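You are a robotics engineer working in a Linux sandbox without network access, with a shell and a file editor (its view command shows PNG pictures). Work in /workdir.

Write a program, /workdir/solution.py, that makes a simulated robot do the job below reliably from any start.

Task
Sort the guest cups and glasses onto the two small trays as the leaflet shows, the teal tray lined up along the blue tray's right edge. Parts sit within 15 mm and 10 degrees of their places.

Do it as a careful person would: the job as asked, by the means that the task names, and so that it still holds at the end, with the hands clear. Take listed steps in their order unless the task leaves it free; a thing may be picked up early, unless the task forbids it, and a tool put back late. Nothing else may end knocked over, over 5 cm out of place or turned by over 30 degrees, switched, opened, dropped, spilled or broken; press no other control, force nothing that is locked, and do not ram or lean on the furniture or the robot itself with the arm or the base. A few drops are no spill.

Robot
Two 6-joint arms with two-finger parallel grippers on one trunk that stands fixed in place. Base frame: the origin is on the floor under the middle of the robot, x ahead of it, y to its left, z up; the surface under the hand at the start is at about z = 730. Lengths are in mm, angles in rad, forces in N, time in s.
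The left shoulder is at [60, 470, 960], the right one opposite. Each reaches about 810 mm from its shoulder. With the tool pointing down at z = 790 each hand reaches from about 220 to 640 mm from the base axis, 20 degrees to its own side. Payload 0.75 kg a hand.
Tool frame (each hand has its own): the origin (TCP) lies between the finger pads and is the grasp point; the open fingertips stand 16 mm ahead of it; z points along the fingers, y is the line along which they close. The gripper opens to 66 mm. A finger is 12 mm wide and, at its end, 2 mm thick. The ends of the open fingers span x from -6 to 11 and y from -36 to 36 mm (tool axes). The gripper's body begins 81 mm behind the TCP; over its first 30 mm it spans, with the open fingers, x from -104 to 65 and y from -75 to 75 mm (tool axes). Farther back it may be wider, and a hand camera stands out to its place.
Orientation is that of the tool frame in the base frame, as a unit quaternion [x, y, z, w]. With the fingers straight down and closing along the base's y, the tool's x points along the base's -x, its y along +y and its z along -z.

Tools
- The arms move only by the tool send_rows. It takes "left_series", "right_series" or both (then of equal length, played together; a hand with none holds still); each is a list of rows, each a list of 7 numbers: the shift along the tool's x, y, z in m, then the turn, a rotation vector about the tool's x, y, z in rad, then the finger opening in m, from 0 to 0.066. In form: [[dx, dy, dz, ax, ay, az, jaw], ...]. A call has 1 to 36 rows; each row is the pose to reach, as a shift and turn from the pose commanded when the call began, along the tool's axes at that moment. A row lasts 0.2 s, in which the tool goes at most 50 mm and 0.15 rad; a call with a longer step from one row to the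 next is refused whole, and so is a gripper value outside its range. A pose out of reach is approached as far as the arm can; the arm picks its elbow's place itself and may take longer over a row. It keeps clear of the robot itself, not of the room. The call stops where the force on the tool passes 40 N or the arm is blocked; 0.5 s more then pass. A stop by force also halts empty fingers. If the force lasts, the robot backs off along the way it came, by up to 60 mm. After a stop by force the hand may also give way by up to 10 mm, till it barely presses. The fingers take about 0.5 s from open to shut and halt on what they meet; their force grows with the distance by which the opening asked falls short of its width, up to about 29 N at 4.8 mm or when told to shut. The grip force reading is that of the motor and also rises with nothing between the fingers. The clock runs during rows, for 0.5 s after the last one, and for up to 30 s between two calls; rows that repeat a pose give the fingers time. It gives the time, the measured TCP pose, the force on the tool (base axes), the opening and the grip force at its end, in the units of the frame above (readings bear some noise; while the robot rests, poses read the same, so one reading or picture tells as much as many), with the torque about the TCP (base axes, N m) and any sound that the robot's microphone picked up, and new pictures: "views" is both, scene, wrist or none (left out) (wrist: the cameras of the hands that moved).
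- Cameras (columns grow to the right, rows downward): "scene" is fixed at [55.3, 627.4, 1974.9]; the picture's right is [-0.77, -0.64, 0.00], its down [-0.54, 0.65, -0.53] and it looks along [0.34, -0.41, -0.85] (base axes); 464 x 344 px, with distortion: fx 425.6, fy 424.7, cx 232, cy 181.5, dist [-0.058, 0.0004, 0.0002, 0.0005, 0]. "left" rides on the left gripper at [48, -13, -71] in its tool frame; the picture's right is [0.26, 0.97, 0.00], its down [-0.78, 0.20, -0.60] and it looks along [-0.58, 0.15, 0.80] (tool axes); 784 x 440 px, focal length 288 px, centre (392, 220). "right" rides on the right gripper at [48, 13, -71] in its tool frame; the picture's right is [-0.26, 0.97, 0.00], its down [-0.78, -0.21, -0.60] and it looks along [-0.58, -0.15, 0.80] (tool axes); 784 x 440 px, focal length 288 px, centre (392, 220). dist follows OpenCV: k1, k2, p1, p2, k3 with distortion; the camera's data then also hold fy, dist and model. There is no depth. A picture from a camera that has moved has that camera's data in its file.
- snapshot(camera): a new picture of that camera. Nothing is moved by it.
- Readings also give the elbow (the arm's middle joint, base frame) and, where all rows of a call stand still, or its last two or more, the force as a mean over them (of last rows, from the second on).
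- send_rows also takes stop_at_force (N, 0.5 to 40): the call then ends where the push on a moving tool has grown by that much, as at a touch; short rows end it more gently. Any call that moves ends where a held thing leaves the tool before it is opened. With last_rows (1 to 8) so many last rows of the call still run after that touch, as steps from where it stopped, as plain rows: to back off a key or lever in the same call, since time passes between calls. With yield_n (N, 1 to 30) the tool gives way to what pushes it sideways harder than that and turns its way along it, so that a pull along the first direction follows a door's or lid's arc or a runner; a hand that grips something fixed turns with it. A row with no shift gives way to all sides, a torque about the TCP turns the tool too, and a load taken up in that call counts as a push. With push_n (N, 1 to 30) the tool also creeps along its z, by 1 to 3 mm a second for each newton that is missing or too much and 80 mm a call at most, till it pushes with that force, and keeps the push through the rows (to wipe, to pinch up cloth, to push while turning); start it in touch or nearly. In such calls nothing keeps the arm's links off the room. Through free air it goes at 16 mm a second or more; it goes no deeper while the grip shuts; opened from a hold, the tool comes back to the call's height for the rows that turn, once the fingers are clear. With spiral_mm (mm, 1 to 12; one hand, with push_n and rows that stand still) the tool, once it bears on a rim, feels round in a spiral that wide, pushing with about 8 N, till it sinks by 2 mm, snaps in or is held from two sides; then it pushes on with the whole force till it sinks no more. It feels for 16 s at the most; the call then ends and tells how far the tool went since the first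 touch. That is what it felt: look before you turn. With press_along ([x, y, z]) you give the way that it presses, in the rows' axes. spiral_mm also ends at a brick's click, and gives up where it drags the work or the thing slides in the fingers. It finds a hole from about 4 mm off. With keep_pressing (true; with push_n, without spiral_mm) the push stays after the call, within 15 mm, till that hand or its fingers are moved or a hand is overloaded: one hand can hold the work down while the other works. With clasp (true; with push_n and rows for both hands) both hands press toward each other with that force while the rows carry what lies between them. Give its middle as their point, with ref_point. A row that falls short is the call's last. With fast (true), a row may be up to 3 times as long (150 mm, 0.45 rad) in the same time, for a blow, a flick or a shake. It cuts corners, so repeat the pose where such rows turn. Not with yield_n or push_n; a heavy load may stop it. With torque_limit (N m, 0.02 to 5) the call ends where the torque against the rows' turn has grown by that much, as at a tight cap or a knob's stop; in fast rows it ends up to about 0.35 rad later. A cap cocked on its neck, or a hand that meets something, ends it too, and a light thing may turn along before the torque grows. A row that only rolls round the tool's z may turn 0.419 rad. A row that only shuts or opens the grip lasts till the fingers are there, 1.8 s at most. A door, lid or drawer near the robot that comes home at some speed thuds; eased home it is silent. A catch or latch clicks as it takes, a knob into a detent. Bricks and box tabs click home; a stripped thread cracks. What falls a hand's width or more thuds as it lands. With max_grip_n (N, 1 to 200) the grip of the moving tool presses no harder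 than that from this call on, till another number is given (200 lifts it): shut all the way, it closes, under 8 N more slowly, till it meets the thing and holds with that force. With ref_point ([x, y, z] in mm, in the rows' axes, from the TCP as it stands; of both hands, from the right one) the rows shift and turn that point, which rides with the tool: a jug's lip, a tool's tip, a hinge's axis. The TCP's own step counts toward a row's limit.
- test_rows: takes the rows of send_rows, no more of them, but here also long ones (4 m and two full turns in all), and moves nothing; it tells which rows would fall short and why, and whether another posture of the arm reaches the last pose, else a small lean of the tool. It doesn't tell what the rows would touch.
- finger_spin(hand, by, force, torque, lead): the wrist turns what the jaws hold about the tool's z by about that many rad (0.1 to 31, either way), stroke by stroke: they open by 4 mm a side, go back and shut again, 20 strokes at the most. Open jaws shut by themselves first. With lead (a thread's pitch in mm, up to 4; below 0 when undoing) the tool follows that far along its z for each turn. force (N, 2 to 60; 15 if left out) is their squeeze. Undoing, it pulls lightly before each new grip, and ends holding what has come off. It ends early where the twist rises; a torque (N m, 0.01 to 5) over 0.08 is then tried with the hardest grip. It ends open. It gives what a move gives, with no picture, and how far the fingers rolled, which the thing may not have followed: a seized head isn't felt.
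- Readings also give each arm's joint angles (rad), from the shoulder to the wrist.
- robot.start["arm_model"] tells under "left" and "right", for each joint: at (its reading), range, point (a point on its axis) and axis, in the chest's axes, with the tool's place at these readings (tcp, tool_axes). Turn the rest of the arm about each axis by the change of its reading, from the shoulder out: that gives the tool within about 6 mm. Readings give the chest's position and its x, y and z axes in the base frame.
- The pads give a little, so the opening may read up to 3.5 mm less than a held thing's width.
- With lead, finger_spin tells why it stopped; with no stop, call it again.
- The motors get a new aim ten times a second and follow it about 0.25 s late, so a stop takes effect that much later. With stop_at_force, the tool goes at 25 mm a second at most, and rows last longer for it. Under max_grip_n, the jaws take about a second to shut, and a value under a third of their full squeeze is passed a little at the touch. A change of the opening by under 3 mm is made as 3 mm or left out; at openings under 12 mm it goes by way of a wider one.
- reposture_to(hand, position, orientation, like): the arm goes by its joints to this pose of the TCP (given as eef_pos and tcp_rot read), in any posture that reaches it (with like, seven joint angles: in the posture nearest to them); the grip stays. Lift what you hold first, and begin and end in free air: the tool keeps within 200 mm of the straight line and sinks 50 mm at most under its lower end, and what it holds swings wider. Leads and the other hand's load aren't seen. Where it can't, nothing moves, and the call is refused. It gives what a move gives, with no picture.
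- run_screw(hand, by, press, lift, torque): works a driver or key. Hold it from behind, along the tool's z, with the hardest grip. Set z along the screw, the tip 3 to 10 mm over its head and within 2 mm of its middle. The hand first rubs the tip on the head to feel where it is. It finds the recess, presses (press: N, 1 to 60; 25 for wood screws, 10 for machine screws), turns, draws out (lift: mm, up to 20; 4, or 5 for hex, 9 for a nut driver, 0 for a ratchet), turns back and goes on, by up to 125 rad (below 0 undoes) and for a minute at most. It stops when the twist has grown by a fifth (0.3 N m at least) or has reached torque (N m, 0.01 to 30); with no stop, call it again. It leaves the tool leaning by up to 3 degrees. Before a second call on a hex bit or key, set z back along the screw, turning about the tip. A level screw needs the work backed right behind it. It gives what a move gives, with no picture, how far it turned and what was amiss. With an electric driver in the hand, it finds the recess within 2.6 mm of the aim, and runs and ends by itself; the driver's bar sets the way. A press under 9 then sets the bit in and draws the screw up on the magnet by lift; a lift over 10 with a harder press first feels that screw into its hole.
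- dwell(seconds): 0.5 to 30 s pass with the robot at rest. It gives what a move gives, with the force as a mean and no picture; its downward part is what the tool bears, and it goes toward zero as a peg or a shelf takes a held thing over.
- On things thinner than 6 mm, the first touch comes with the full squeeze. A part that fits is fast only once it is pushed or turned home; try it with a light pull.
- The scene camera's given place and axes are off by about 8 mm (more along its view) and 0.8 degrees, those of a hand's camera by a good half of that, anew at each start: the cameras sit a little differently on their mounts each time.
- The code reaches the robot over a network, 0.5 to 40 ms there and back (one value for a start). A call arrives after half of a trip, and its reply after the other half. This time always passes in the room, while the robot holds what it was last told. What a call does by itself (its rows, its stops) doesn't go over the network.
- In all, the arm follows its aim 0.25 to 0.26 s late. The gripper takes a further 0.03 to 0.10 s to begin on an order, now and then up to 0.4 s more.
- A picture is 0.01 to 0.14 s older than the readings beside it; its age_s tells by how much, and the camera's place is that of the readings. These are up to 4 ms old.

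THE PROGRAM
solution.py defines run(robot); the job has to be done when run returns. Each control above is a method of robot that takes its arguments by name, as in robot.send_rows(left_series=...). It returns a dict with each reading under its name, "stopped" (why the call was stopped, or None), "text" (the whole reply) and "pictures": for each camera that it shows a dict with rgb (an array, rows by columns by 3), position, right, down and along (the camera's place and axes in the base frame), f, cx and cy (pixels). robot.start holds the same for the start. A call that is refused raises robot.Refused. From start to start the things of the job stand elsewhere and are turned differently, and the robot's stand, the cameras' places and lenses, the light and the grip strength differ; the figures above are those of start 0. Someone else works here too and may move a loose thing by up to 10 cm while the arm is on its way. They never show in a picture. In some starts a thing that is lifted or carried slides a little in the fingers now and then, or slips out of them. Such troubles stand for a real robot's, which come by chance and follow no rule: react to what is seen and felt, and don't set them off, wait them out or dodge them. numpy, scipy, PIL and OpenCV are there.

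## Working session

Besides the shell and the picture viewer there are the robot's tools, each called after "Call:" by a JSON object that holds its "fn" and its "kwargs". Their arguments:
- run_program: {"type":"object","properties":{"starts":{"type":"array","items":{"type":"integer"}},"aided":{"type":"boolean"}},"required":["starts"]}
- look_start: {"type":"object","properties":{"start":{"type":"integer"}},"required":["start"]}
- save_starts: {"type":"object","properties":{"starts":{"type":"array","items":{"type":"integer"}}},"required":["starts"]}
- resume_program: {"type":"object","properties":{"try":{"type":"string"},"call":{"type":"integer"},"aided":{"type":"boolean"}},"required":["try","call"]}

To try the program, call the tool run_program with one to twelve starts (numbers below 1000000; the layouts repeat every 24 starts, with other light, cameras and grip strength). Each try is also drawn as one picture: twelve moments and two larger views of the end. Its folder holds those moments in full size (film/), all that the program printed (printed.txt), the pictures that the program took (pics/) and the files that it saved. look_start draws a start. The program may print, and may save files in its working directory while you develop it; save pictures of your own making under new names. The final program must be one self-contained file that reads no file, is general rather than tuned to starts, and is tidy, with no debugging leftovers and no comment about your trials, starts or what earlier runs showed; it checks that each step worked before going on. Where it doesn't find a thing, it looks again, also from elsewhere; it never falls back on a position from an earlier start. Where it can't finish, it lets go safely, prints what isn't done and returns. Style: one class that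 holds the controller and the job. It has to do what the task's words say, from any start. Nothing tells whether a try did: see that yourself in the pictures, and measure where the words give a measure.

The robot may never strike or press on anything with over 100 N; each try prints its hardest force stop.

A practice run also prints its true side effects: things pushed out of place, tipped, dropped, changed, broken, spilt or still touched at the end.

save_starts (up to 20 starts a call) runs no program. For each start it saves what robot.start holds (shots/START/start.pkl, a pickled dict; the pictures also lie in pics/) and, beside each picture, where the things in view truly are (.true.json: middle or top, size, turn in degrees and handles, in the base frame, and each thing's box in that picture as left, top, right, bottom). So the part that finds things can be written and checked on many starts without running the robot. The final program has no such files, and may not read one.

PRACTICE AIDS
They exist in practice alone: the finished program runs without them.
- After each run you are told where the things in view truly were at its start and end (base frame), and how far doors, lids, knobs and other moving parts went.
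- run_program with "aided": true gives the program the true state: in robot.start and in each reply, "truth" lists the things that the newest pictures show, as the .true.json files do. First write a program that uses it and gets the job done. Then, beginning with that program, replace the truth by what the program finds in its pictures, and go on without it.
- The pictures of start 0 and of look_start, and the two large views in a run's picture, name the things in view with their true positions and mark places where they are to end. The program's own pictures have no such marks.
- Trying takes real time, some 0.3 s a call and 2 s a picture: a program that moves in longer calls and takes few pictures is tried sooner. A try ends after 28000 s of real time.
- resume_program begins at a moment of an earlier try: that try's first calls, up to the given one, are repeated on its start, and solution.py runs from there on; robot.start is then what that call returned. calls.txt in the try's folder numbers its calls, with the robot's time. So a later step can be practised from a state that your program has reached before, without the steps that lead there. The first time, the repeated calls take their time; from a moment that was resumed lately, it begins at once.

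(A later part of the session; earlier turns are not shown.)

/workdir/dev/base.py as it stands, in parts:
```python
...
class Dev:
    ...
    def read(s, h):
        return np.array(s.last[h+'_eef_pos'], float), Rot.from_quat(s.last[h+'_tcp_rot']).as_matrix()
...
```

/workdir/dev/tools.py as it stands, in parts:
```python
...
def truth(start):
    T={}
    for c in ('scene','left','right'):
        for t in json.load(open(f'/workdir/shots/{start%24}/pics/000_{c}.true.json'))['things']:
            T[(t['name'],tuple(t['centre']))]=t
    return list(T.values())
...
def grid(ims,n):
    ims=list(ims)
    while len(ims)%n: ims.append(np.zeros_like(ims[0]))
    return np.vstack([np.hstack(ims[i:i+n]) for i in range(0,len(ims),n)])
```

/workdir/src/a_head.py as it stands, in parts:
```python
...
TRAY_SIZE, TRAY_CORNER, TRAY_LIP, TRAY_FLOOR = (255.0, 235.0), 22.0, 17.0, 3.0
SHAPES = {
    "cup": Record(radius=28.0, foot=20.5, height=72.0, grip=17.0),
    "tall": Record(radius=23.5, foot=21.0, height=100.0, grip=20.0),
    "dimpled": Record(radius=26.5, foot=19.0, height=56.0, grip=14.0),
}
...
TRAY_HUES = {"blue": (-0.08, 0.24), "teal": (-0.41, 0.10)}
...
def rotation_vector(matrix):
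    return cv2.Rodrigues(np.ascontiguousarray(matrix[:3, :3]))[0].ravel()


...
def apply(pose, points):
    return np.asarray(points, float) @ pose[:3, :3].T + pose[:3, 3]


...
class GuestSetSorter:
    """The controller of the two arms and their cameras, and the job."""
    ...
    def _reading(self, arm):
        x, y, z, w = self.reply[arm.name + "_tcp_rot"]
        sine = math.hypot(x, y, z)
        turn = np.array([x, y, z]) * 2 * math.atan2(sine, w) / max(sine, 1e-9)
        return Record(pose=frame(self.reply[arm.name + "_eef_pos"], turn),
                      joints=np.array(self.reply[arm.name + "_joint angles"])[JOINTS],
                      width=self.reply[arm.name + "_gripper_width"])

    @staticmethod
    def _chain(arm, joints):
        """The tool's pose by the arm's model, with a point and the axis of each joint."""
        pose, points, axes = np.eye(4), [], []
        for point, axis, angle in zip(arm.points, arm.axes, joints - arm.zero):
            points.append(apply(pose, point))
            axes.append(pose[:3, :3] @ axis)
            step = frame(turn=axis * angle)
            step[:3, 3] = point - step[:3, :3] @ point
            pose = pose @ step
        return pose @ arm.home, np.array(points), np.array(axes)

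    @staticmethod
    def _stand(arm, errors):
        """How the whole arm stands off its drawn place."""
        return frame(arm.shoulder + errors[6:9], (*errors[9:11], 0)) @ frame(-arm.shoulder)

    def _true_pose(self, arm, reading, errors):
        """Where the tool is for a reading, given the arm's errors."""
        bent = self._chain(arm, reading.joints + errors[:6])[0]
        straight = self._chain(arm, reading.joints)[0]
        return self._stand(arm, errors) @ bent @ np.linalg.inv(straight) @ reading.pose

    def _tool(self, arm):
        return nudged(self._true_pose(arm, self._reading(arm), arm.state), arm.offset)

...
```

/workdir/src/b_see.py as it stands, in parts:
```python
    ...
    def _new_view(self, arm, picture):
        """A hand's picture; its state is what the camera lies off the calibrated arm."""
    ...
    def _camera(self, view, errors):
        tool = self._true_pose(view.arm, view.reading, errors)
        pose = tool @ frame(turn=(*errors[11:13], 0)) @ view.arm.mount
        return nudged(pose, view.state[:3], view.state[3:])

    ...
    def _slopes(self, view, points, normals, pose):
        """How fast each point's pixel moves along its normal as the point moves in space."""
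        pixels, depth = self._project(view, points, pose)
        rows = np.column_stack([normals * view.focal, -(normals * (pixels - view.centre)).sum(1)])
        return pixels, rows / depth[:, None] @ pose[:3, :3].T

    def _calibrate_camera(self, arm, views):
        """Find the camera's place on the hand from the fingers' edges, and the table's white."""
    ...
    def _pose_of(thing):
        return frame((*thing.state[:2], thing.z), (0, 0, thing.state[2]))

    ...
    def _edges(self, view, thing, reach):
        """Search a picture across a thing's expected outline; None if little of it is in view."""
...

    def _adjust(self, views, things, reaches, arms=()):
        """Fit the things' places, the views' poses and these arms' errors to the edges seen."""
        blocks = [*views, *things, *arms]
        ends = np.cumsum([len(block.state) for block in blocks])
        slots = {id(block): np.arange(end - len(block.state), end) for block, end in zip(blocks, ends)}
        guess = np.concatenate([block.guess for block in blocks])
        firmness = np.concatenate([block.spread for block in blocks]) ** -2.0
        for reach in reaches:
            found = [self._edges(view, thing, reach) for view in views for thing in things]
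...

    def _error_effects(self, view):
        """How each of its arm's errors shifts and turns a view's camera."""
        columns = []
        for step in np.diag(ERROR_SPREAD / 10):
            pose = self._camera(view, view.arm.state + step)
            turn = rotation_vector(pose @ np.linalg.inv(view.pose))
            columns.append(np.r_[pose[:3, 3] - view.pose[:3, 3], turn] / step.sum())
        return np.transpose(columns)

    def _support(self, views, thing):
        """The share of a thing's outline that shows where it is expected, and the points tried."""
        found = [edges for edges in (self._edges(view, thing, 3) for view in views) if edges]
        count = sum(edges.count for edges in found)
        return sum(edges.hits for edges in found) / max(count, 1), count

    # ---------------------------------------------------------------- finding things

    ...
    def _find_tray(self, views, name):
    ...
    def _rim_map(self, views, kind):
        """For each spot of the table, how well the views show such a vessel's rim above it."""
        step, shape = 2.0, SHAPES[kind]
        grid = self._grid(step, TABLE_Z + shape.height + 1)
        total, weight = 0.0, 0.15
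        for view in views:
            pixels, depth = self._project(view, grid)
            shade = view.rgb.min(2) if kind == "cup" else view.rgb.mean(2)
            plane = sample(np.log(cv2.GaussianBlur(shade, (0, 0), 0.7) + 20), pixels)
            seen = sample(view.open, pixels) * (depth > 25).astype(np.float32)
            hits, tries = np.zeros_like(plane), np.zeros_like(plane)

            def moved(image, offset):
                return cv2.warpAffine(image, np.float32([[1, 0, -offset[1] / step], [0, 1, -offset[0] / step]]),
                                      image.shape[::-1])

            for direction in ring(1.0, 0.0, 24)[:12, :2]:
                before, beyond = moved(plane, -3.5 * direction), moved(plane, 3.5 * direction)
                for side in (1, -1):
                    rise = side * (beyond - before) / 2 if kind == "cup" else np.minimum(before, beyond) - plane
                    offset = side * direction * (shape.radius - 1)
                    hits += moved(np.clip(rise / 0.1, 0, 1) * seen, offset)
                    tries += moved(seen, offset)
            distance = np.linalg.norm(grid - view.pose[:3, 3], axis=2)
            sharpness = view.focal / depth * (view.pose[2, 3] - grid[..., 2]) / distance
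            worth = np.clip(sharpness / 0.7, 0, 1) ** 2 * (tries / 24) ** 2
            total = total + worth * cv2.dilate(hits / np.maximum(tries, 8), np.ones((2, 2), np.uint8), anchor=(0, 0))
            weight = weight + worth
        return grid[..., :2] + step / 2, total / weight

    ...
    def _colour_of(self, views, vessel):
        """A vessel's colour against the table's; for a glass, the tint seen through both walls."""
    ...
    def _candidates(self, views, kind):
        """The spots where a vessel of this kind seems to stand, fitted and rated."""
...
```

View /workdir/v/a.png

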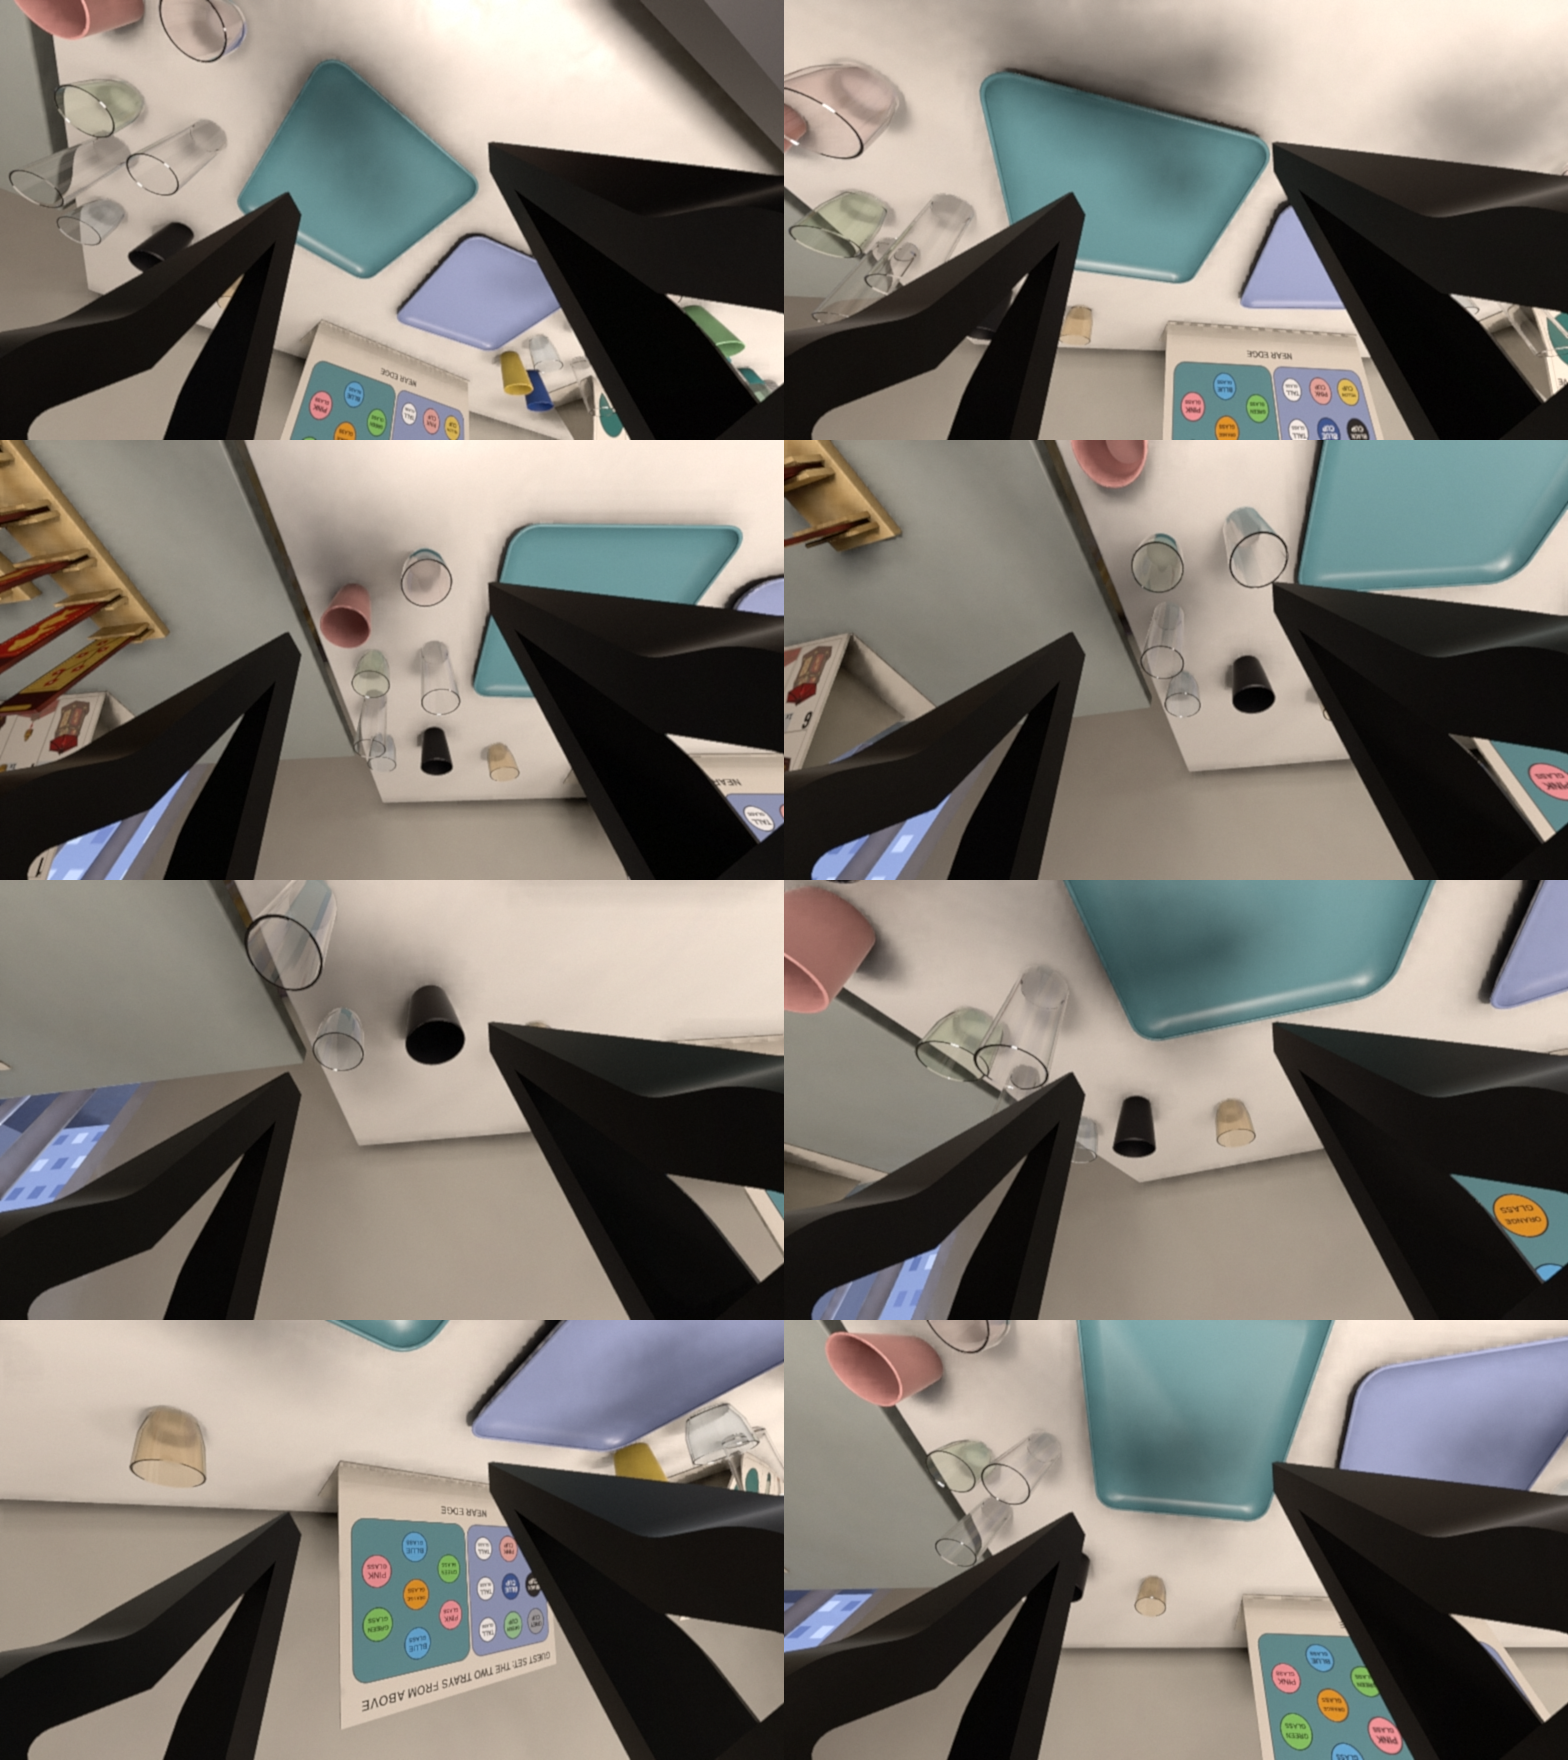

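```bash
cd /workdir; export OMP_NUM_THREADS=1; python3 - <<'E'
s=open('src/b_see.py').read()
old=s[s.index("    def _adjust(self"):s.index("    def _error_effects")]
new='''    def _adjust(self, views, things, reaches, loose=()):
        """Fit the things' places to the edges seen, and with them any loose views and arms."""
        blocks = [*things, *loose]
        ends = np.cumsum([len(block.state) for block in blocks])
        slots = {id(block): np.arange(end - len(block.state), end) for block, end in zip(blocks, ends)}
        guess = np.concatenate([block.guess for block in blocks])
        firmness = np.concatenate([block.spread for block in blocks]) ** -2.0
        for reach in reaches:
            found = [self._edges(view, thing, reach) for view in views for thing in things]
            links = {id(view): self._error_effects(view) for view in views if id(view.arm) in slots}
            for _ in range(3):
                state = np.concatenate([block.state for block in blocks])
                matrix, vector = np.diag(firmness), firmness * (state - guess)
                for edges in filter(None, found):
                    view, pose = edges.view, self._pose_of(edges.thing)
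                    points = apply(pose, edges.local)
                    pixels, slopes = self._slopes(view, points, edges.normals, view.pose)
                    miss = ((pixels - edges.pixels) * edges.normals).sum(1)
                    by_view = -np.hstack([slopes, np.cross(points - view.pose[:3, 3], slopes)])
                    rows = {id(edges.thing): np.c_[slopes[:, :2], np.cross(points - pose[:3, 3], slopes)[:, 2]]}
                    if id(view) in slots:
                        rows[id(view)] = by_view
                    if id(view) in links:
                        rows[id(view.arm)] = by_view @ links[id(view)]
                    rows, columns = np.hstack([*rows.values()]), np.concatenate([slots[key] for key in rows])
                    weighted = rows.T / (1 + (4 * miss / reach) ** 2) / max(1.0, reach / 4) ** 2
                    matrix[np.ix_(columns, columns)] += weighted @ rows
                    vector[columns] += weighted @ miss
                state -= np.linalg.solve(matrix, vector)
                for block in blocks:
                    block.state = state[slots[id(block)]]
                for view in views:
                    if id(view) in slots:
                        view.pose = self._camera(view, view.arm.state)

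'''
s=s.replace(old,new)
old=s[s.index("    def _support(self"):s.index("    # ---------------------------------------------------------------- finding things")]
new='''    @staticmethod
    def _worth(view, points):
        """How well a view resolves level detail at these points, from 0 to 1."""
        rays = points - view.pose[:3, 3]
        depth = np.maximum(rays @ view.pose[:3, 2], 25.0)
        steepness = -rays[..., 2] / np.linalg.norm(rays, axis=-1)
        return np.clip(view.focal / depth * steepness / 0.7, 0, 1) ** 2

    def _support(self, views, thing):
        """The share of a thing's outline that shows where it is expected, and how well it is seen."""
        hits, seen = 0.0, 1e-6
        for edges in filter(None, (self._edges(view, thing, 3) for view in views)):
            top = thing.z + (thing.shape.height if thing.kind in SHAPES else TRAY_LIP)
            worth = edges.share * self._worth(edges.view, np.array([*thing.state[:2], top]))
            hits, seen = hits + worth * edges.hits / edges.count, seen + worth
        return hits / seen, seen

'''
s=s.replace(old,new)
s=s.replace('''            distance = np.linalg.norm(grid - view.pose[:3, 3], axis=2)
            sharpness = view.focal / depth * (view.pose[2, 3] - grid[..., 2]) / distance
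            worth = np.clip(sharpness / 0.7, 0, 1) ** 2 * (tries / 24) ** 2
''','''            worth = self._worth(view, grid) * (tries / 24) ** 2
''')
open('src/b_see.py','w').write(s)
E
cat > dev/t1.py <<'E'
import sys,time; sys.path.insert(0,'/workdir/dev')
from tools import truth,pickle,grid
exec(open('/workdir/src/a_head.py').read()+open('/workdir/src/b_see.py').read())
np.set_printoptions(suppress=True,linewidth=200)
KN={'guest cup':'cup','tall guest glass':'tall','dimpled guest glass':'dimpled'}
def load(run,idx=(1,9,3,4,5,8,7,2,6)):
    L=pickle.load(open(f'/workdir/runs/{run}/log.pkl','rb')); s=GuestSetSorter(Record(start=L[0])); views=[]
    for arm in s.arms:
        vs=[]
        for i in idx: s.reply=L[i]; vs.append(s._new_view(arm,L[i]['pictures'][arm.name]))
        s._calibrate_camera(arm,vs); views+=vs
    s.trays={n:s._find_tray(views,n) for n in TRAY_HUES}
    s._adjust(views,list(s.trays.values()),(45,30,16,8,4,3),views+s.arms)
    return s,views
if __name__=='__main__':
  for st in map(int,sys.argv[1:]):
    t0=time.time(); s,views=load(f'006_start{st}'); T=truth(st)
    print(st)
    for kind in SHAPES:
        C=s._candidates(views,kind); o=[]
        for c in C:
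            s._adjust(views,[c],(8,5,3)); su,se=s._support(views,c)
            d=min(np.hypot(*(c.state[:2]-t['centre'][:2])) for t in T if KN.get(t['name'])==kind)
            o.append('%.2f/%.2f/%.1f%s'%(c.score,su,se,'*' if d<14 else '(%d,%d)'%tuple(c.state[:2])))
        print('  ',kind,' '.join(o))
    print('  %.1fs'%(time.time()-t0))
E
python3 dev/t1.py 25 26 28 32 34 36 42 47
```

```text
25
   cup 0.95/0.75/5.0* 0.94/0.72/2.9* 0.94/0.49/2.8* 0.93/0.69/2.6* 0.90/0.74/1.8* 0.79/0.42/3.4* 0.65/0.29/1.5(430,549) 0.56/0.15/1.7(639,561) 0.56/0.14/2.7(675,-364) 0.53/0.11/1.4(359,416)
   tall 0.74/0.87/2.7* 0.69/0.52/4.4* 0.56/0.61/3.1* 0.41/0.38/1.5(358,-352) 0.29/0.32/1.4(846,287) 0.26/0.31/1.3(427,520) 0.26/0.36/0.9(366,12)
   dimpled 0.80/0.59/2.8* 0.79/0.83/3.1(372,283) 0.72/0.87/4.3* 0.61/0.86/3.2* 0.55/0.70/2.6* 0.53/0.61/4.1(515,-439) 0.51/0.34/2.2* 0.27/0.20/1.6(429,549) 0.27/0.33/2.4(642,469)
  5.5s
26
   cup 0.95/0.53/3.2* 0.94/0.66/3.9* 0.94/0.71/2.7* 0.94/0.61/2.7* 0.90/0.73/1.8* 0.86/0.71/1.7* 0.61/0.10/1.6(636,562) 0.61/0.31/1.6(428,551) 0.56/0.27/3.0(739,-378) 0.52/0.15/3.3(733,357)
   tall 0.77/0.79/2.8* 0.72/0.67/2.9* 0.64/0.53/3.6* 0.26/0.30/1.5(763,-143) 0.25/0.28/1.5(757,106) 0.25/0.20/5.1(422,-323) 0.25/0.24/1.4(739,49)
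   dimpled 0.76/0.87/5.3(425,326) 0.76/0.69/5.7* 0.74/0.86/4.0* 0.71/0.82/2.9* 0.71/0.76/2.8* 0.65/0.67/3.8(511,-438) 0.59/0.49/3.8* 0.27/0.31/2.4(641,459) 0.24/0.22/2.6(632,-446) 0.22/0.27/1.9(428,545) 0.21/0.18/3.6(526,-341)
  5.7s
28
   cup 0.95/0.72/3.8* 0.94/0.61/4.0* 0.94/0.67/3.1* 0.93/0.57/2.2* 0.92/0.64/2.5* 0.89/0.60/1.5* 0.80/0.33/1.2(299,-311) 0.71/0.30/1.8(310,322) 0.66/0.05/1.6(430,566) 0.59/0.12/1.4(339,419)
   tall 0.79/0.81/4.0* 0.77/0.83/3.1* 0.66/0.83/2.7* 0.47/0.47/1.0(297,-319) 0.37/0.42/1.0(304,330) 0.28/0.56/0.4(337,34) 0.28/0.40/1.0(427,557)
   dimpled 0.76/0.84/1.3* 0.74/0.87/3.4* 0.72/0.86/3.1* 0.68/0.88/2.1(317,325) 0.65/0.73/4.7(521,-410) 0.61/0.73/3.0* 0.58/0.79/3.0* 0.25/0.34/2.4(631,483) 0.24/0.20/4.3(533,-328) 0.23/0.27/2.7(636,-392)
  5.4s
32
   cup 0.95/0.48/3.1* 0.95/0.56/3.0* 0.94/0.67/3.7* 0.92/0.62/3.3* 0.87/0.62/1.0* 0.85/0.46/4.5* 0.62/0.22/2.2(421,533) 0.60/0.25/3.0(695,-356) 0.57/0.12/1.7(632,561) 0.51/0.12/2.6(572,-305)
   tall 0.74/0.85/2.9* 0.72/0.63/3.3* 0.64/0.76/2.8* 0.34/0.23/2.4(354,-334) 0.25/0.17/4.7(411,298) 0.23/0.22/2.1(537,327) 0.21/0.16/2.3(344,-286)
   dimpled 0.82/0.85/5.4(415,320) 0.78/0.78/3.6* 0.77/0.80/3.7* 0.69/0.86/3.2* 0.65/0.67/3.6(513,-443) 0.64/0.86/2.8* 0.64/0.84/3.1* 0.25/0.32/2.7(630,427) 0.23/0.29/2.2(423,544) 0.22/0.27/2.7(624,-447)
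  5.4s
34
   cup 0.96/0.64/5.0* 0.95/0.67/3.3* 0.94/0.52/3.3* 0.94/0.56/4.8* 0.94/0.44/2.4* 0.90/0.52/2.9* 0.64/0.27/2.8(691,-374) 0.62/0.09/1.6(628,566) 0.59/0.12/2.0(417,535) 0.54/0.21/2.8(762,-363)
   tall 0.75/0.78/3.0* 0.73/0.60/3.6* 0.70/0.62/2.7* 0.34/0.26/2.1(295,-293) 0.28/0.18/2.6(339,329) 0.24/0.22/3.4(495,-436) 0.23/0.28/2.9(662,-376)
   dimpled 0.81/0.80/2.7* 0.79/0.82/3.6(357,324) 0.75/0.75/4.4* 0.71/0.83/2.9* 0.68/0.68/3.6(512,-446) 0.62/0.74/3.1* 0.60/0.69/2.7* 0.26/0.34/3.0(612,409) 0.22/0.20/3.8(519,-329) 0.22/0.22/2.6(626,-449) 0.20/0.27/2.0(419,548)
  5.7s
36
   cup 0.96/0.70/3.4* 0.95/0.70/2.9* 0.94/0.80/2.8* 0.89/0.65/2.9* 0.87/0.98/1.0* 0.87/0.73/1.0* 0.65/0.23/3.3(721,-340) 0.59/0.11/1.6(636,566) 0.58/0.09/1.9(423,533) 0.52/0.38/2.7(704,-431)
   tall 0.76/0.87/2.9* 0.70/0.75/3.4* 0.64/0.87/2.8* 0.36/0.30/1.5(281,-262) 0.30/0.33/1.3(853,285) 0.24/0.24/1.5(422,523) 0.23/0.20/3.1(357,337)
   dimpled 0.83/0.90/4.2(378,334) 0.79/0.84/4.0* 0.71/0.87/2.8* 0.70/0.81/3.4* 0.69/0.89/2.0* 0.67/0.83/3.3* 0.64/0.74/3.6(513,-436) 0.28/0.31/2.5(623,461) 0.27/0.34/2.5(624,-459) 0.22/0.28/1.9(425,547) 0.22/0.20/3.5(526,-329)
  5.7s
42
   cup 0.93/0.85/2.7* 0.92/0.68/2.0* 0.92/0.63/4.1* 0.89/0.69/1.4* 0.86/0.66/2.6* 0.77/0.57/3.6* 0.75/0.26/1.6(315,-292) 0.66/0.05/1.3(426,579) 0.64/0.06/1.0(339,411) 0.57/0.34/2.6(720,-382)
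   tall 0.73/0.88/2.7* 0.71/0.89/3.0* 0.68/0.71/3.3* 0.43/0.45/1.0(312,-298) 0.34/0.26/1.9(340,324) 0.28/0.41/1.6(806,261) 0.28/0.32/1.0(427,561)
   dimpled 0.80/0.87/3.0(356,316) 0.77/0.86/4.5(429,-288) 0.76/0.81/1.9* 0.76/0.89/2.5* 0.73/0.82/3.0* 0.72/0.87/2.6* 0.66/0.73/2.7* 0.25/0.34/2.4(643,474) 0.23/0.23/2.9(635,-385) 0.22/0.25/1.8(844,261)
  5.8s
47
   cup 0.96/0.71/4.8* 0.95/0.67/3.4* 0.94/0.67/3.2* 0.94/0.71/3.5* 0.94/0.64/2.7* 0.87/0.77/1.0* 0.63/0.29/1.6(431,551) 0.63/0.20/3.4(722,-329) 0.62/0.14/1.5(641,560) 0.51/0.23/2.9(357,310)
   tall 0.73/0.57/3.1* 0.71/0.84/2.8* 0.67/0.81/2.8* 0.33/0.31/2.1(347,315) 0.26/0.32/1.0(427,522) 0.24/0.31/1.0(802,211) 0.24/0.19/2.1(360,-56)
   dimpled 0.78/0.56/5.7* 0.76/0.83/4.0* 0.73/0.90/3.4(366,309) 0.68/0.84/3.1* 0.68/0.81/3.6* 0.66/0.56/4.3(512,-438) 0.62/0.79/2.2* 0.25/0.25/2.7(630,455) 0.24/0.30/1.6(432,560) 0.23/0.18/3.7(394,-286) 0.22/0.27/2.7(629,-444)
  6.3s
```

```bash
cd /workdir; export OMP_NUM_THREADS=1; cat > dev/t2.py <<'E'
import sys,time; sys.path.insert(0,'/workdir/dev')
from t1 import *
for st in map(int,sys.argv[1:]):
    s,views=load(f'006_start{st}'); T=truth(st)
    C=[]
    for kind in SHAPES:
        for c in s._candidates(views,kind):
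            s._adjust(views,[c],(8,5,3)); c.rating=(c.score+s._support(views,c)[0])/2-(0.15 if kind=='cup' else 0); C.append(c)
    V=[]
    for c in sorted(C,key=lambda c:-c.rating):
        if all(np.hypot(*(c.state-v.state)[:2])>42 for v in V) and sum(v.kind==c.kind for v in V)<sum(r[1]==c.kind for r in PLAN): V.append(c)
    s.vessels=V
    s._adjust(views,V+list(s.trays.values()),(5,3,3),views+s.arms)
    print(st,[a.white.round(2) for a in s.arms])
    for kind in ('cup','dimpled','tall'):
        print('  ',' '.join('(%d,%d)'%tuple(v.state[:2])+'[%.2f %.2f %.2f]'%tuple(s._colour_of(views,v)) for v in sorted(V,key=lambda v:(v.state[1]>0,v.state[0])) if v.kind==kind))
    pickle.dump(([(v.kind,v.state) for v in V],[a.state for a in s.arms]),open(f'runs/006_start{st}/found.pkl','wb'))
    E=[]
    for t in T:
        if t['name'] in KN:
            v=min(V,key=lambda v:np.hypot(*(v.state[:2]-t['centre'][:2]))); E.append((*t['centre'][:2],*(v.state[:2]-t['centre'][:2])))
    E=np.array(E); A=np.zeros((2*len(E),3)); A[0::2,0]=1; A[1::2,1]=1; A[0::2,2]=-E[:,1]; A[1::2,2]=E[:,0]-500
    p=np.linalg.lstsq(A,E[:,2:].ravel(),rcond=None)[0]; r=E[:,2:].ravel()-A@p
    print('   gauge',(p*[1,1,57.3]).round(1),'res rms %.1f max %.1f'%(r.std(),abs(r).max()))
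E
python3 dev/t2.py 25 26 28 32 34 36 42 47
```

```text
25 [array([ 0.06, -0.07], dtype=float32), array([ 0.07, -0.07], dtype=float32)]
   (411,-445)[0.28 -0.02 -0.48] (706,-361)[0.05 -0.01 -1.81] (381,451)[-0.35 -0.36 -0.61] (497,326)[-0.03 0.06 -0.65] (682,322)[0.12 -0.70 -0.31] (714,422)[-0.34 0.54 -1.05]
   (378,-353)[0.04 0.00 -0.28] (515,-439)[-0.05 -0.07 -0.23] (718,-459)[-0.03 0.02 -0.21] (769,-239)[0.09 -0.16 -0.31] (371,283)[0.04 -0.01 -0.23] (521,446)[-0.05 -0.08 -0.22] (598,320)[-0.03 0.02 -0.10]
   (511,-348)[0.00 0.00 -0.11] (600,-454)[-0.01 0.00 -0.20] (608,459)[0.00 -0.00 -0.16]
   gauge [ 4.9 -0.8  0.3] res rms 1.0 max 2.1
26 [array([ 0.12, -0.15], dtype=float32), array([ 0.05, -0.04], dtype=float32)]
   (321,-384)[0.40 -0.11 -1.16] (596,-342)[0.03 -0.03 -2.03] (299,299)[-0.31 -0.28 -0.54] (511,325)[-0.05 0.07 -0.58] (730,256)[0.10 -0.74 -0.32] (782,351)[-0.38 0.58 -1.08]
   (428,-349)[0.01 0.03 -0.17] (510,-438)[-0.06 -0.04 -0.15] (722,-304)[0.07 -0.14 -0.28] (758,-383)[-0.04 0.04 -0.14] (424,326)[0.02 0.01 -0.24] (517,422)[-0.06 -0.06 -0.19] (597,328)[-0.04 0.03 -0.09]
   (510,-349)[-0.01 0.02 -0.14] (599,-438)[-0.00 0.01 -0.09] (607,451)[-0.01 0.01 -0.11]
   gauge [0.9 0.5 0.1] res rms 0.8 max 1.9
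28 [array([ 0.09, -0.11], dtype=float32), array([ 0.11, -0.1 ], dtype=float32)]
   (398,-311)[0.38 -0.05 -0.85] (666,-296)[0.06 -0.03 -1.97] (354,449)[-0.37 -0.40 -0.69] (513,373)[-0.03 0.06 -0.64] (708,265)[0.12 -0.76 -0.35] (739,480)[-0.38 0.59 -1.13]
   (306,-311)[0.03 -0.00 -0.22] (520,-410)[-0.05 -0.06 -0.20] (713,-169)[0.09 -0.18 -0.28] (773,-316)[-0.04 0.02 -0.18] (316,324)[0.03 -0.01 -0.24] (521,470)[-0.05 -0.09 -0.22] (598,369)[-0.04 0.02 -0.17]
   (510,-304)[-0.00 -0.00 -0.16] (603,-393)[-0.00 -0.00 -0.21] (600,471)[0.00 -0.00 -0.11]
   gauge [ 3.2 -1.4  0.1] res rms 1.0 max 2.0
32 [array([ 0.08, -0.11], dtype=float32), array([ 0.06, -0.07], dtype=float32)]
   (425,-445)[0.29 -0.06 -0.50] (614,-333)[0.02 -0.03 -1.81] (312,394)[-0.28 -0.32 -0.78] (506,323)[-0.03 0.05 -0.60] (681,350)[0.11 -0.69 -0.29] (770,312)[-0.35 0.56 -1.06]
   (373,-332)[0.03 0.01 -0.19] (512,-443)[-0.05 -0.05 -0.16] (710,-449)[-0.03 0.02 -0.19] (713,-358)[0.08 -0.15 -0.28] (415,320)[0.03 -0.00 -0.23] (516,429)[-0.05 -0.07 -0.19] (591,323)[-0.03 0.02 -0.20]
   (504,-354)[-0.00 0.01 -0.18] (592,-439)[0.00 -0.00 -0.14] (596,423)[0.00 -0.00 -0.10]
   gauge [-3.6 -1.7  0.2] res rms 0.8 max 1.7
34 [array([ 0.09, -0.1 ], dtype=float32), array([ 0.1 , -0.09], dtype=float32)]
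   (385,-378)[0.28 -0.05 -0.50] (607,-334)[0.04 -0.03 -1.84] (376,432)[-0.29 -0.25 -0.34] (469,325)[-0.03 0.05 -0.56] (662,355)[0.11 -0.70 -0.32] (766,403)[-0.32 0.55 -1.04]
   (305,-284)[0.03 0.00 -0.15] (512,-445)[-0.05 -0.06 -0.17] (706,-377)[0.07 -0.15 -0.27] (786,-366)[-0.03 0.02 -0.20] (357,324)[0.03 -0.00 -0.21] (501,427)[-0.05 -0.07 -0.19] (692,212)[-0.03 0.02 -0.18]
   (503,-339)[-0.00 0.00 -0.11] (593,-442)[-0.00 -0.00 -0.18] (582,409)[-0.00 -0.01 -0.17]
   gauge [-5.2  2.4  0.4] res rms 0.8 max 1.9
36 [array([ 0.1, -0.1], dtype=float32), array([ 0.12, -0.07], dtype=float32)]
   (310,-421)[0.45 -0.12 -1.27] (637,-352)[0.05 -0.03 -2.02] (287,377)[-0.24 -0.31 -0.73] (580,316)[-0.03 0.05 -0.55] (708,412)[-0.38 0.58 -1.08] (715,327)[0.12 -0.76 -0.30]
   (290,-246)[0.02 0.01 -0.10] (513,-437)[-0.06 -0.05 -0.14] (721,-440)[-0.04 0.02 -0.15] (739,-341)[0.07 -0.16 -0.23] (377,334)[0.03 -0.00 -0.21] (512,449)[-0.06 -0.07 -0.17] (691,221)[-0.04 0.02 -0.15]
   (510,-337)[-0.01 0.01 -0.13] (592,-449)[-0.00 -0.00 -0.13] (591,451)[-0.00 0.00 -0.12]
   gauge [1.6 1.7 0.3] res rms 0.7 max 1.7
42 [array([ 0.07, -0.1 ], dtype=float32), array([ 0.07, -0.08], dtype=float32)]
   (409,-382)[0.29 -0.03 -0.42] (615,-294)[0.01 -0.01 -1.90] (357,444)[-0.38 -0.38 -0.72] (512,379)[-0.03 0.06 -0.67] (706,417)[0.12 -0.72 -0.35] (805,436)[-0.42 0.58 -1.15]
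   (322,-287)[0.04 -0.00 -0.28] (428,-287)[-0.03 -0.05 -0.24] (710,-297)[0.08 -0.16 -0.33] (738,-385)[-0.03 0.02 -0.19] (356,316)[0.03 -0.01 -0.24] (528,508)[-0.05 -0.08 -0.23] (597,375)[-0.03 0.02 -0.14]
   (518,-290)[-0.00 0.00 -0.14] (603,-386)[0.00 -0.00 -0.17] (608,462)[0.00 -0.00 -0.11]
   gauge [5.7 3.8 0.5] res rms 0.9 max 1.7
47 [array([ 0.1 , -0.08], dtype=float32), array([ 0.1 , -0.03], dtype=float32)]
   (309,-393)[0.36 -0.05 -1.02] (563,-346)[0.06 -0.02 -1.81] (393,388)[-0.30 -0.23 -0.35] (498,322)[-0.03 0.06 -0.67] (682,419)[-0.32 0.55 -1.04] (696,265)[0.11 -0.70 -0.33]
   (440,-347)[0.02 0.01 -0.20] (511,-439)[-0.05 -0.05 -0.18] (739,-330)[0.08 -0.15 -0.30] (785,-443)[-0.03 0.03 -0.22] (366,309)[0.03 -0.00 -0.17] (531,414)[-0.05 -0.08 -0.21] (599,319)[-0.03 0.02 -0.13]
   (392,-268)[0.00 0.00 -0.14] (595,-436)[0.00 0.00 -0.12] (610,442)[0.00 -0.00 -0.18]
   gauge [ 3.2 -0.6 -0.2] res rms 0.9 max 1.9
```

```bash
cd /workdir; df -h . | tail -1; ls -la runs/006_start25/pics | head -12; cat runs/006_start25/pics/001_left.json; du -sh runs/*; export OMP_NUM_THREADS=1; python3 - <<'E'
import sys; sys.path.insert(0,'/workdir/dev')
from t1 import *
for st in (25,42):
  L=pickle.load(open(f'/workdir/runs/006_start{st}/log.pkl','rb')); s=GuestSetSorter(Record(start=L[0]))
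  for arm in s.arms:
    o=[]
    for r in L:
        s.reply=r; rd=s._reading(arm); P=s._chain(arm,rd.joints)[0]
        o.append(np.r_[rd.pose[:3,3]-P[:3,3],1000*rotation_vector(rd.pose@np.linalg.inv(P))])
    print(np.mean(o,0).round(2),np.std(o,0).round(2))
print(L[0]['arm_model']['left'])
print({k:v for k,v in L[3].items() if k not in('pictures','cmd')})
E
```

```text
/dev/vda        252G  1.9G   80G   3% /
total 10056
drwxr-xr-x 2 agent agent   4096 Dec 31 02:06 .
drwxr-xr-x 4 agent agent   4096 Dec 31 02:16 ..
-rw-r--r-- 1 agent agent    195 Jan  1  1970 000_left.json
-rw-r--r-- 1 agent agent 553450 Jan  1  1970 000_left.png
-rw-r--r-- 1 agent agent    197 Jan  1  1970 000_right.json
-rw-r--r-- 1 agent agent 401692 Jan  1  1970 000_right.png
-rw-r--r-- 1 agent agent    272 Jan  1  1970 000_scene.json
-rw-r--r-- 1 agent agent 234962 Jan  1  1970 000_scene.png
-rw-r--r-- 1 agent agent    195 Jan  1  1970 001_left.json
-rw-r--r-- 1 agent agent 554581 Jan  1  1970 001_left.png
-rw-r--r-- 1 agent agent    198 Jan  1  1970 001_right.json
{"position": [267.1, 211.9, 1068.0], "right": [0.5054, 0.8629, -0.0027], "down": [0.696, -0.4057, 0.5924], "along": [0.51, -0.3013, -0.8056], "f": 287.6, "cx": 392.0, "cy": 220.0, "age_s": 0.032}1.3M	runs/002_start1
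68M	runs/004_start0
31M	runs/005_start0
35M	runs/006_start25
34M	runs/006_start26
35M	runs/006_start28
35M	runs/006_start32
35M	runs/006_start34
35M	runs/006_start36
35M	runs/006_start42
34M	runs/006_start47
[ 0.22 -0.05  0.27 -0.58 -0.45  0.25] [0.26 0.12 0.3  1.   1.09 0.75]
[ 0.11 -0.2  -0.03  0.06  0.39 -0.26] [0.25 0.23 0.5  1.44 1.02 0.83]
[-0.09  0.13  0.09  0.25  0.44 -0.44] [0.12 0.24 0.23 0.81 1.23 0.84]
[ 0.11  0.01  0.09 -0.25 -0.09  0.56] [0.29 0.37 0.27 1.22 0.72 0.88]
{'at': [0.27419, 0.04398, 0.0, 1.5619, 0.0007, 1.55736, 0.2721], 'range': [[-3.05433, 3.05433], [-1.81514, 1.22173], [0.0, 0.0], [0.03491, 3.10669], [-3.05433, 3.05433], [-1.8326, 2.19911], [-3.05433, 3.05433]], 'point': [[60.0, 470.0, -48.0], [60.0, 470.0, 0.0], [60.0, 470.0, 0.0], [130.0, 450.3, 297.1], [322.4, 396.2, 290.1], [418.6, 369.1, 286.6], [416.4, 369.7, 181.8]], 'axis': [[0.0, 0.0, -1.0], [0.2708, 0.9626, 0.0], [0.0, 0.0, 0.0], [0.2708, 0.9626, 0.0], [-0.962, 0.2707, 0.0351], [0.2708, 0.9626, -0.0007], [0.021, -0.0052, 0.9998]], 'slides': [False, False, False, False, False, False, False], 'tcp': [414.5, 370.1, 86.9], 'tool_axes': [[-0.9998, 0.0012, 0.0202], [0.0013, 1.0, 0.0051], [-0.0202, 0.0052, -0.9998]]}
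{'stopped': None, 'text': "t: 6.8\nleft_eef_pos: [290.5, 368.3, 1001.2]\nleft_tcp_rot: [0.042, 0.999, 0.001, 0.003]\nleft_force: [5.5, -3.9, 2.3]\nleft_mean force: [4.55, -3.0, 2.34]\nleft_ft_torque: [0.08, 0.09, 0.05]\nleft_gripper_width: 66.0\nleft_grasp_force: 0.0\nleft_joint angles: [0.417, -0.335, 0.0, 2.114, -0.003, 1.36, 0.333]\nleft_elbow: [20.9, 486.9, 1263.1]\nright_eef_pos: [290.5, -367.4, 1000.2]\nright_tcp_rot: [-0.045, 0.999, 0.008, 0.002]\nright_force: [5.5, 4.2, 2.0]\nright_mean force: [4.96, 3.6, 1.97]\nright_ft_torque: [-0.04, -0.05, -0.08]\nright_gripper_width: 66.0\nright_grasp_force: 0.1\nright_joint angles: [0.408, -0.337, 0.0, 2.119, 0.014, 1.351, 0.316]\nright_elbow: [20.1, -487.0, 1262.9]\nleft joints allow a turn about the tool's z of: [3.316, -2.618]\nright joints allow a turn about the tool's z of: [2.618, -3.316]\nchest position: [0.0, -0.1, 959.9]\nchest axes: [[1.0, 0.0, 0.0], [0.0, 1.0, 0.0], [0.0, 0.0, 1.0]]", 't': 6.8, 'left_eef_pos': [290.5, 368.3, 1001.2], 'left_tcp_rot': [0.042, 0.999, 0.001, 0.003], 'left_force': [5.5, -3.9, 2.3], 'left_mean force': [4.55, -3.0, 2.34], 'left_ft_torque': [0.08, 0.09, 0.05], 'left_gripper_width': 66.0, 'left_grasp_force': 0.0, 'left_joint angles': [0.417, -0.335, 0.0, 2.114, -0.003, 1.36, 0.333], 'left_elbow': [20.9, 486.9, 1263.1], 'right_eef_pos': [290.5, -367.4, 1000.2], 'right_tcp_rot': [-0.045, 0.999, 0.008, 0.002], 'right_force': [5.5, 4.2, 2.0], 'right_mean force': [4.96, 3.6, 1.97], 'right_ft_torque': [-0.04, -0.05, -0.08], 'right_gripper_width': 66.0, 'right_grasp_force': 0.1, 'right_joint angles': [0.408, -0.337, 0.0, 2.119, 0.014, 1.351, 0.316], 'right_elbow': [20.1, -487.0, 1262.9], "left joints allow a turn about the tool's z of": [3.316, -2.618], "right joints allow a turn about the tool's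 z of": [2.618, -3.316], 'chest position': [0.0, -0.1, 959.9], 'chest axes': [[1.0, 0.0, 0.0], [0.0, 1.0, 0.0], [0.0, 0.0, 1.0]], 'tag': 'p2'}
```

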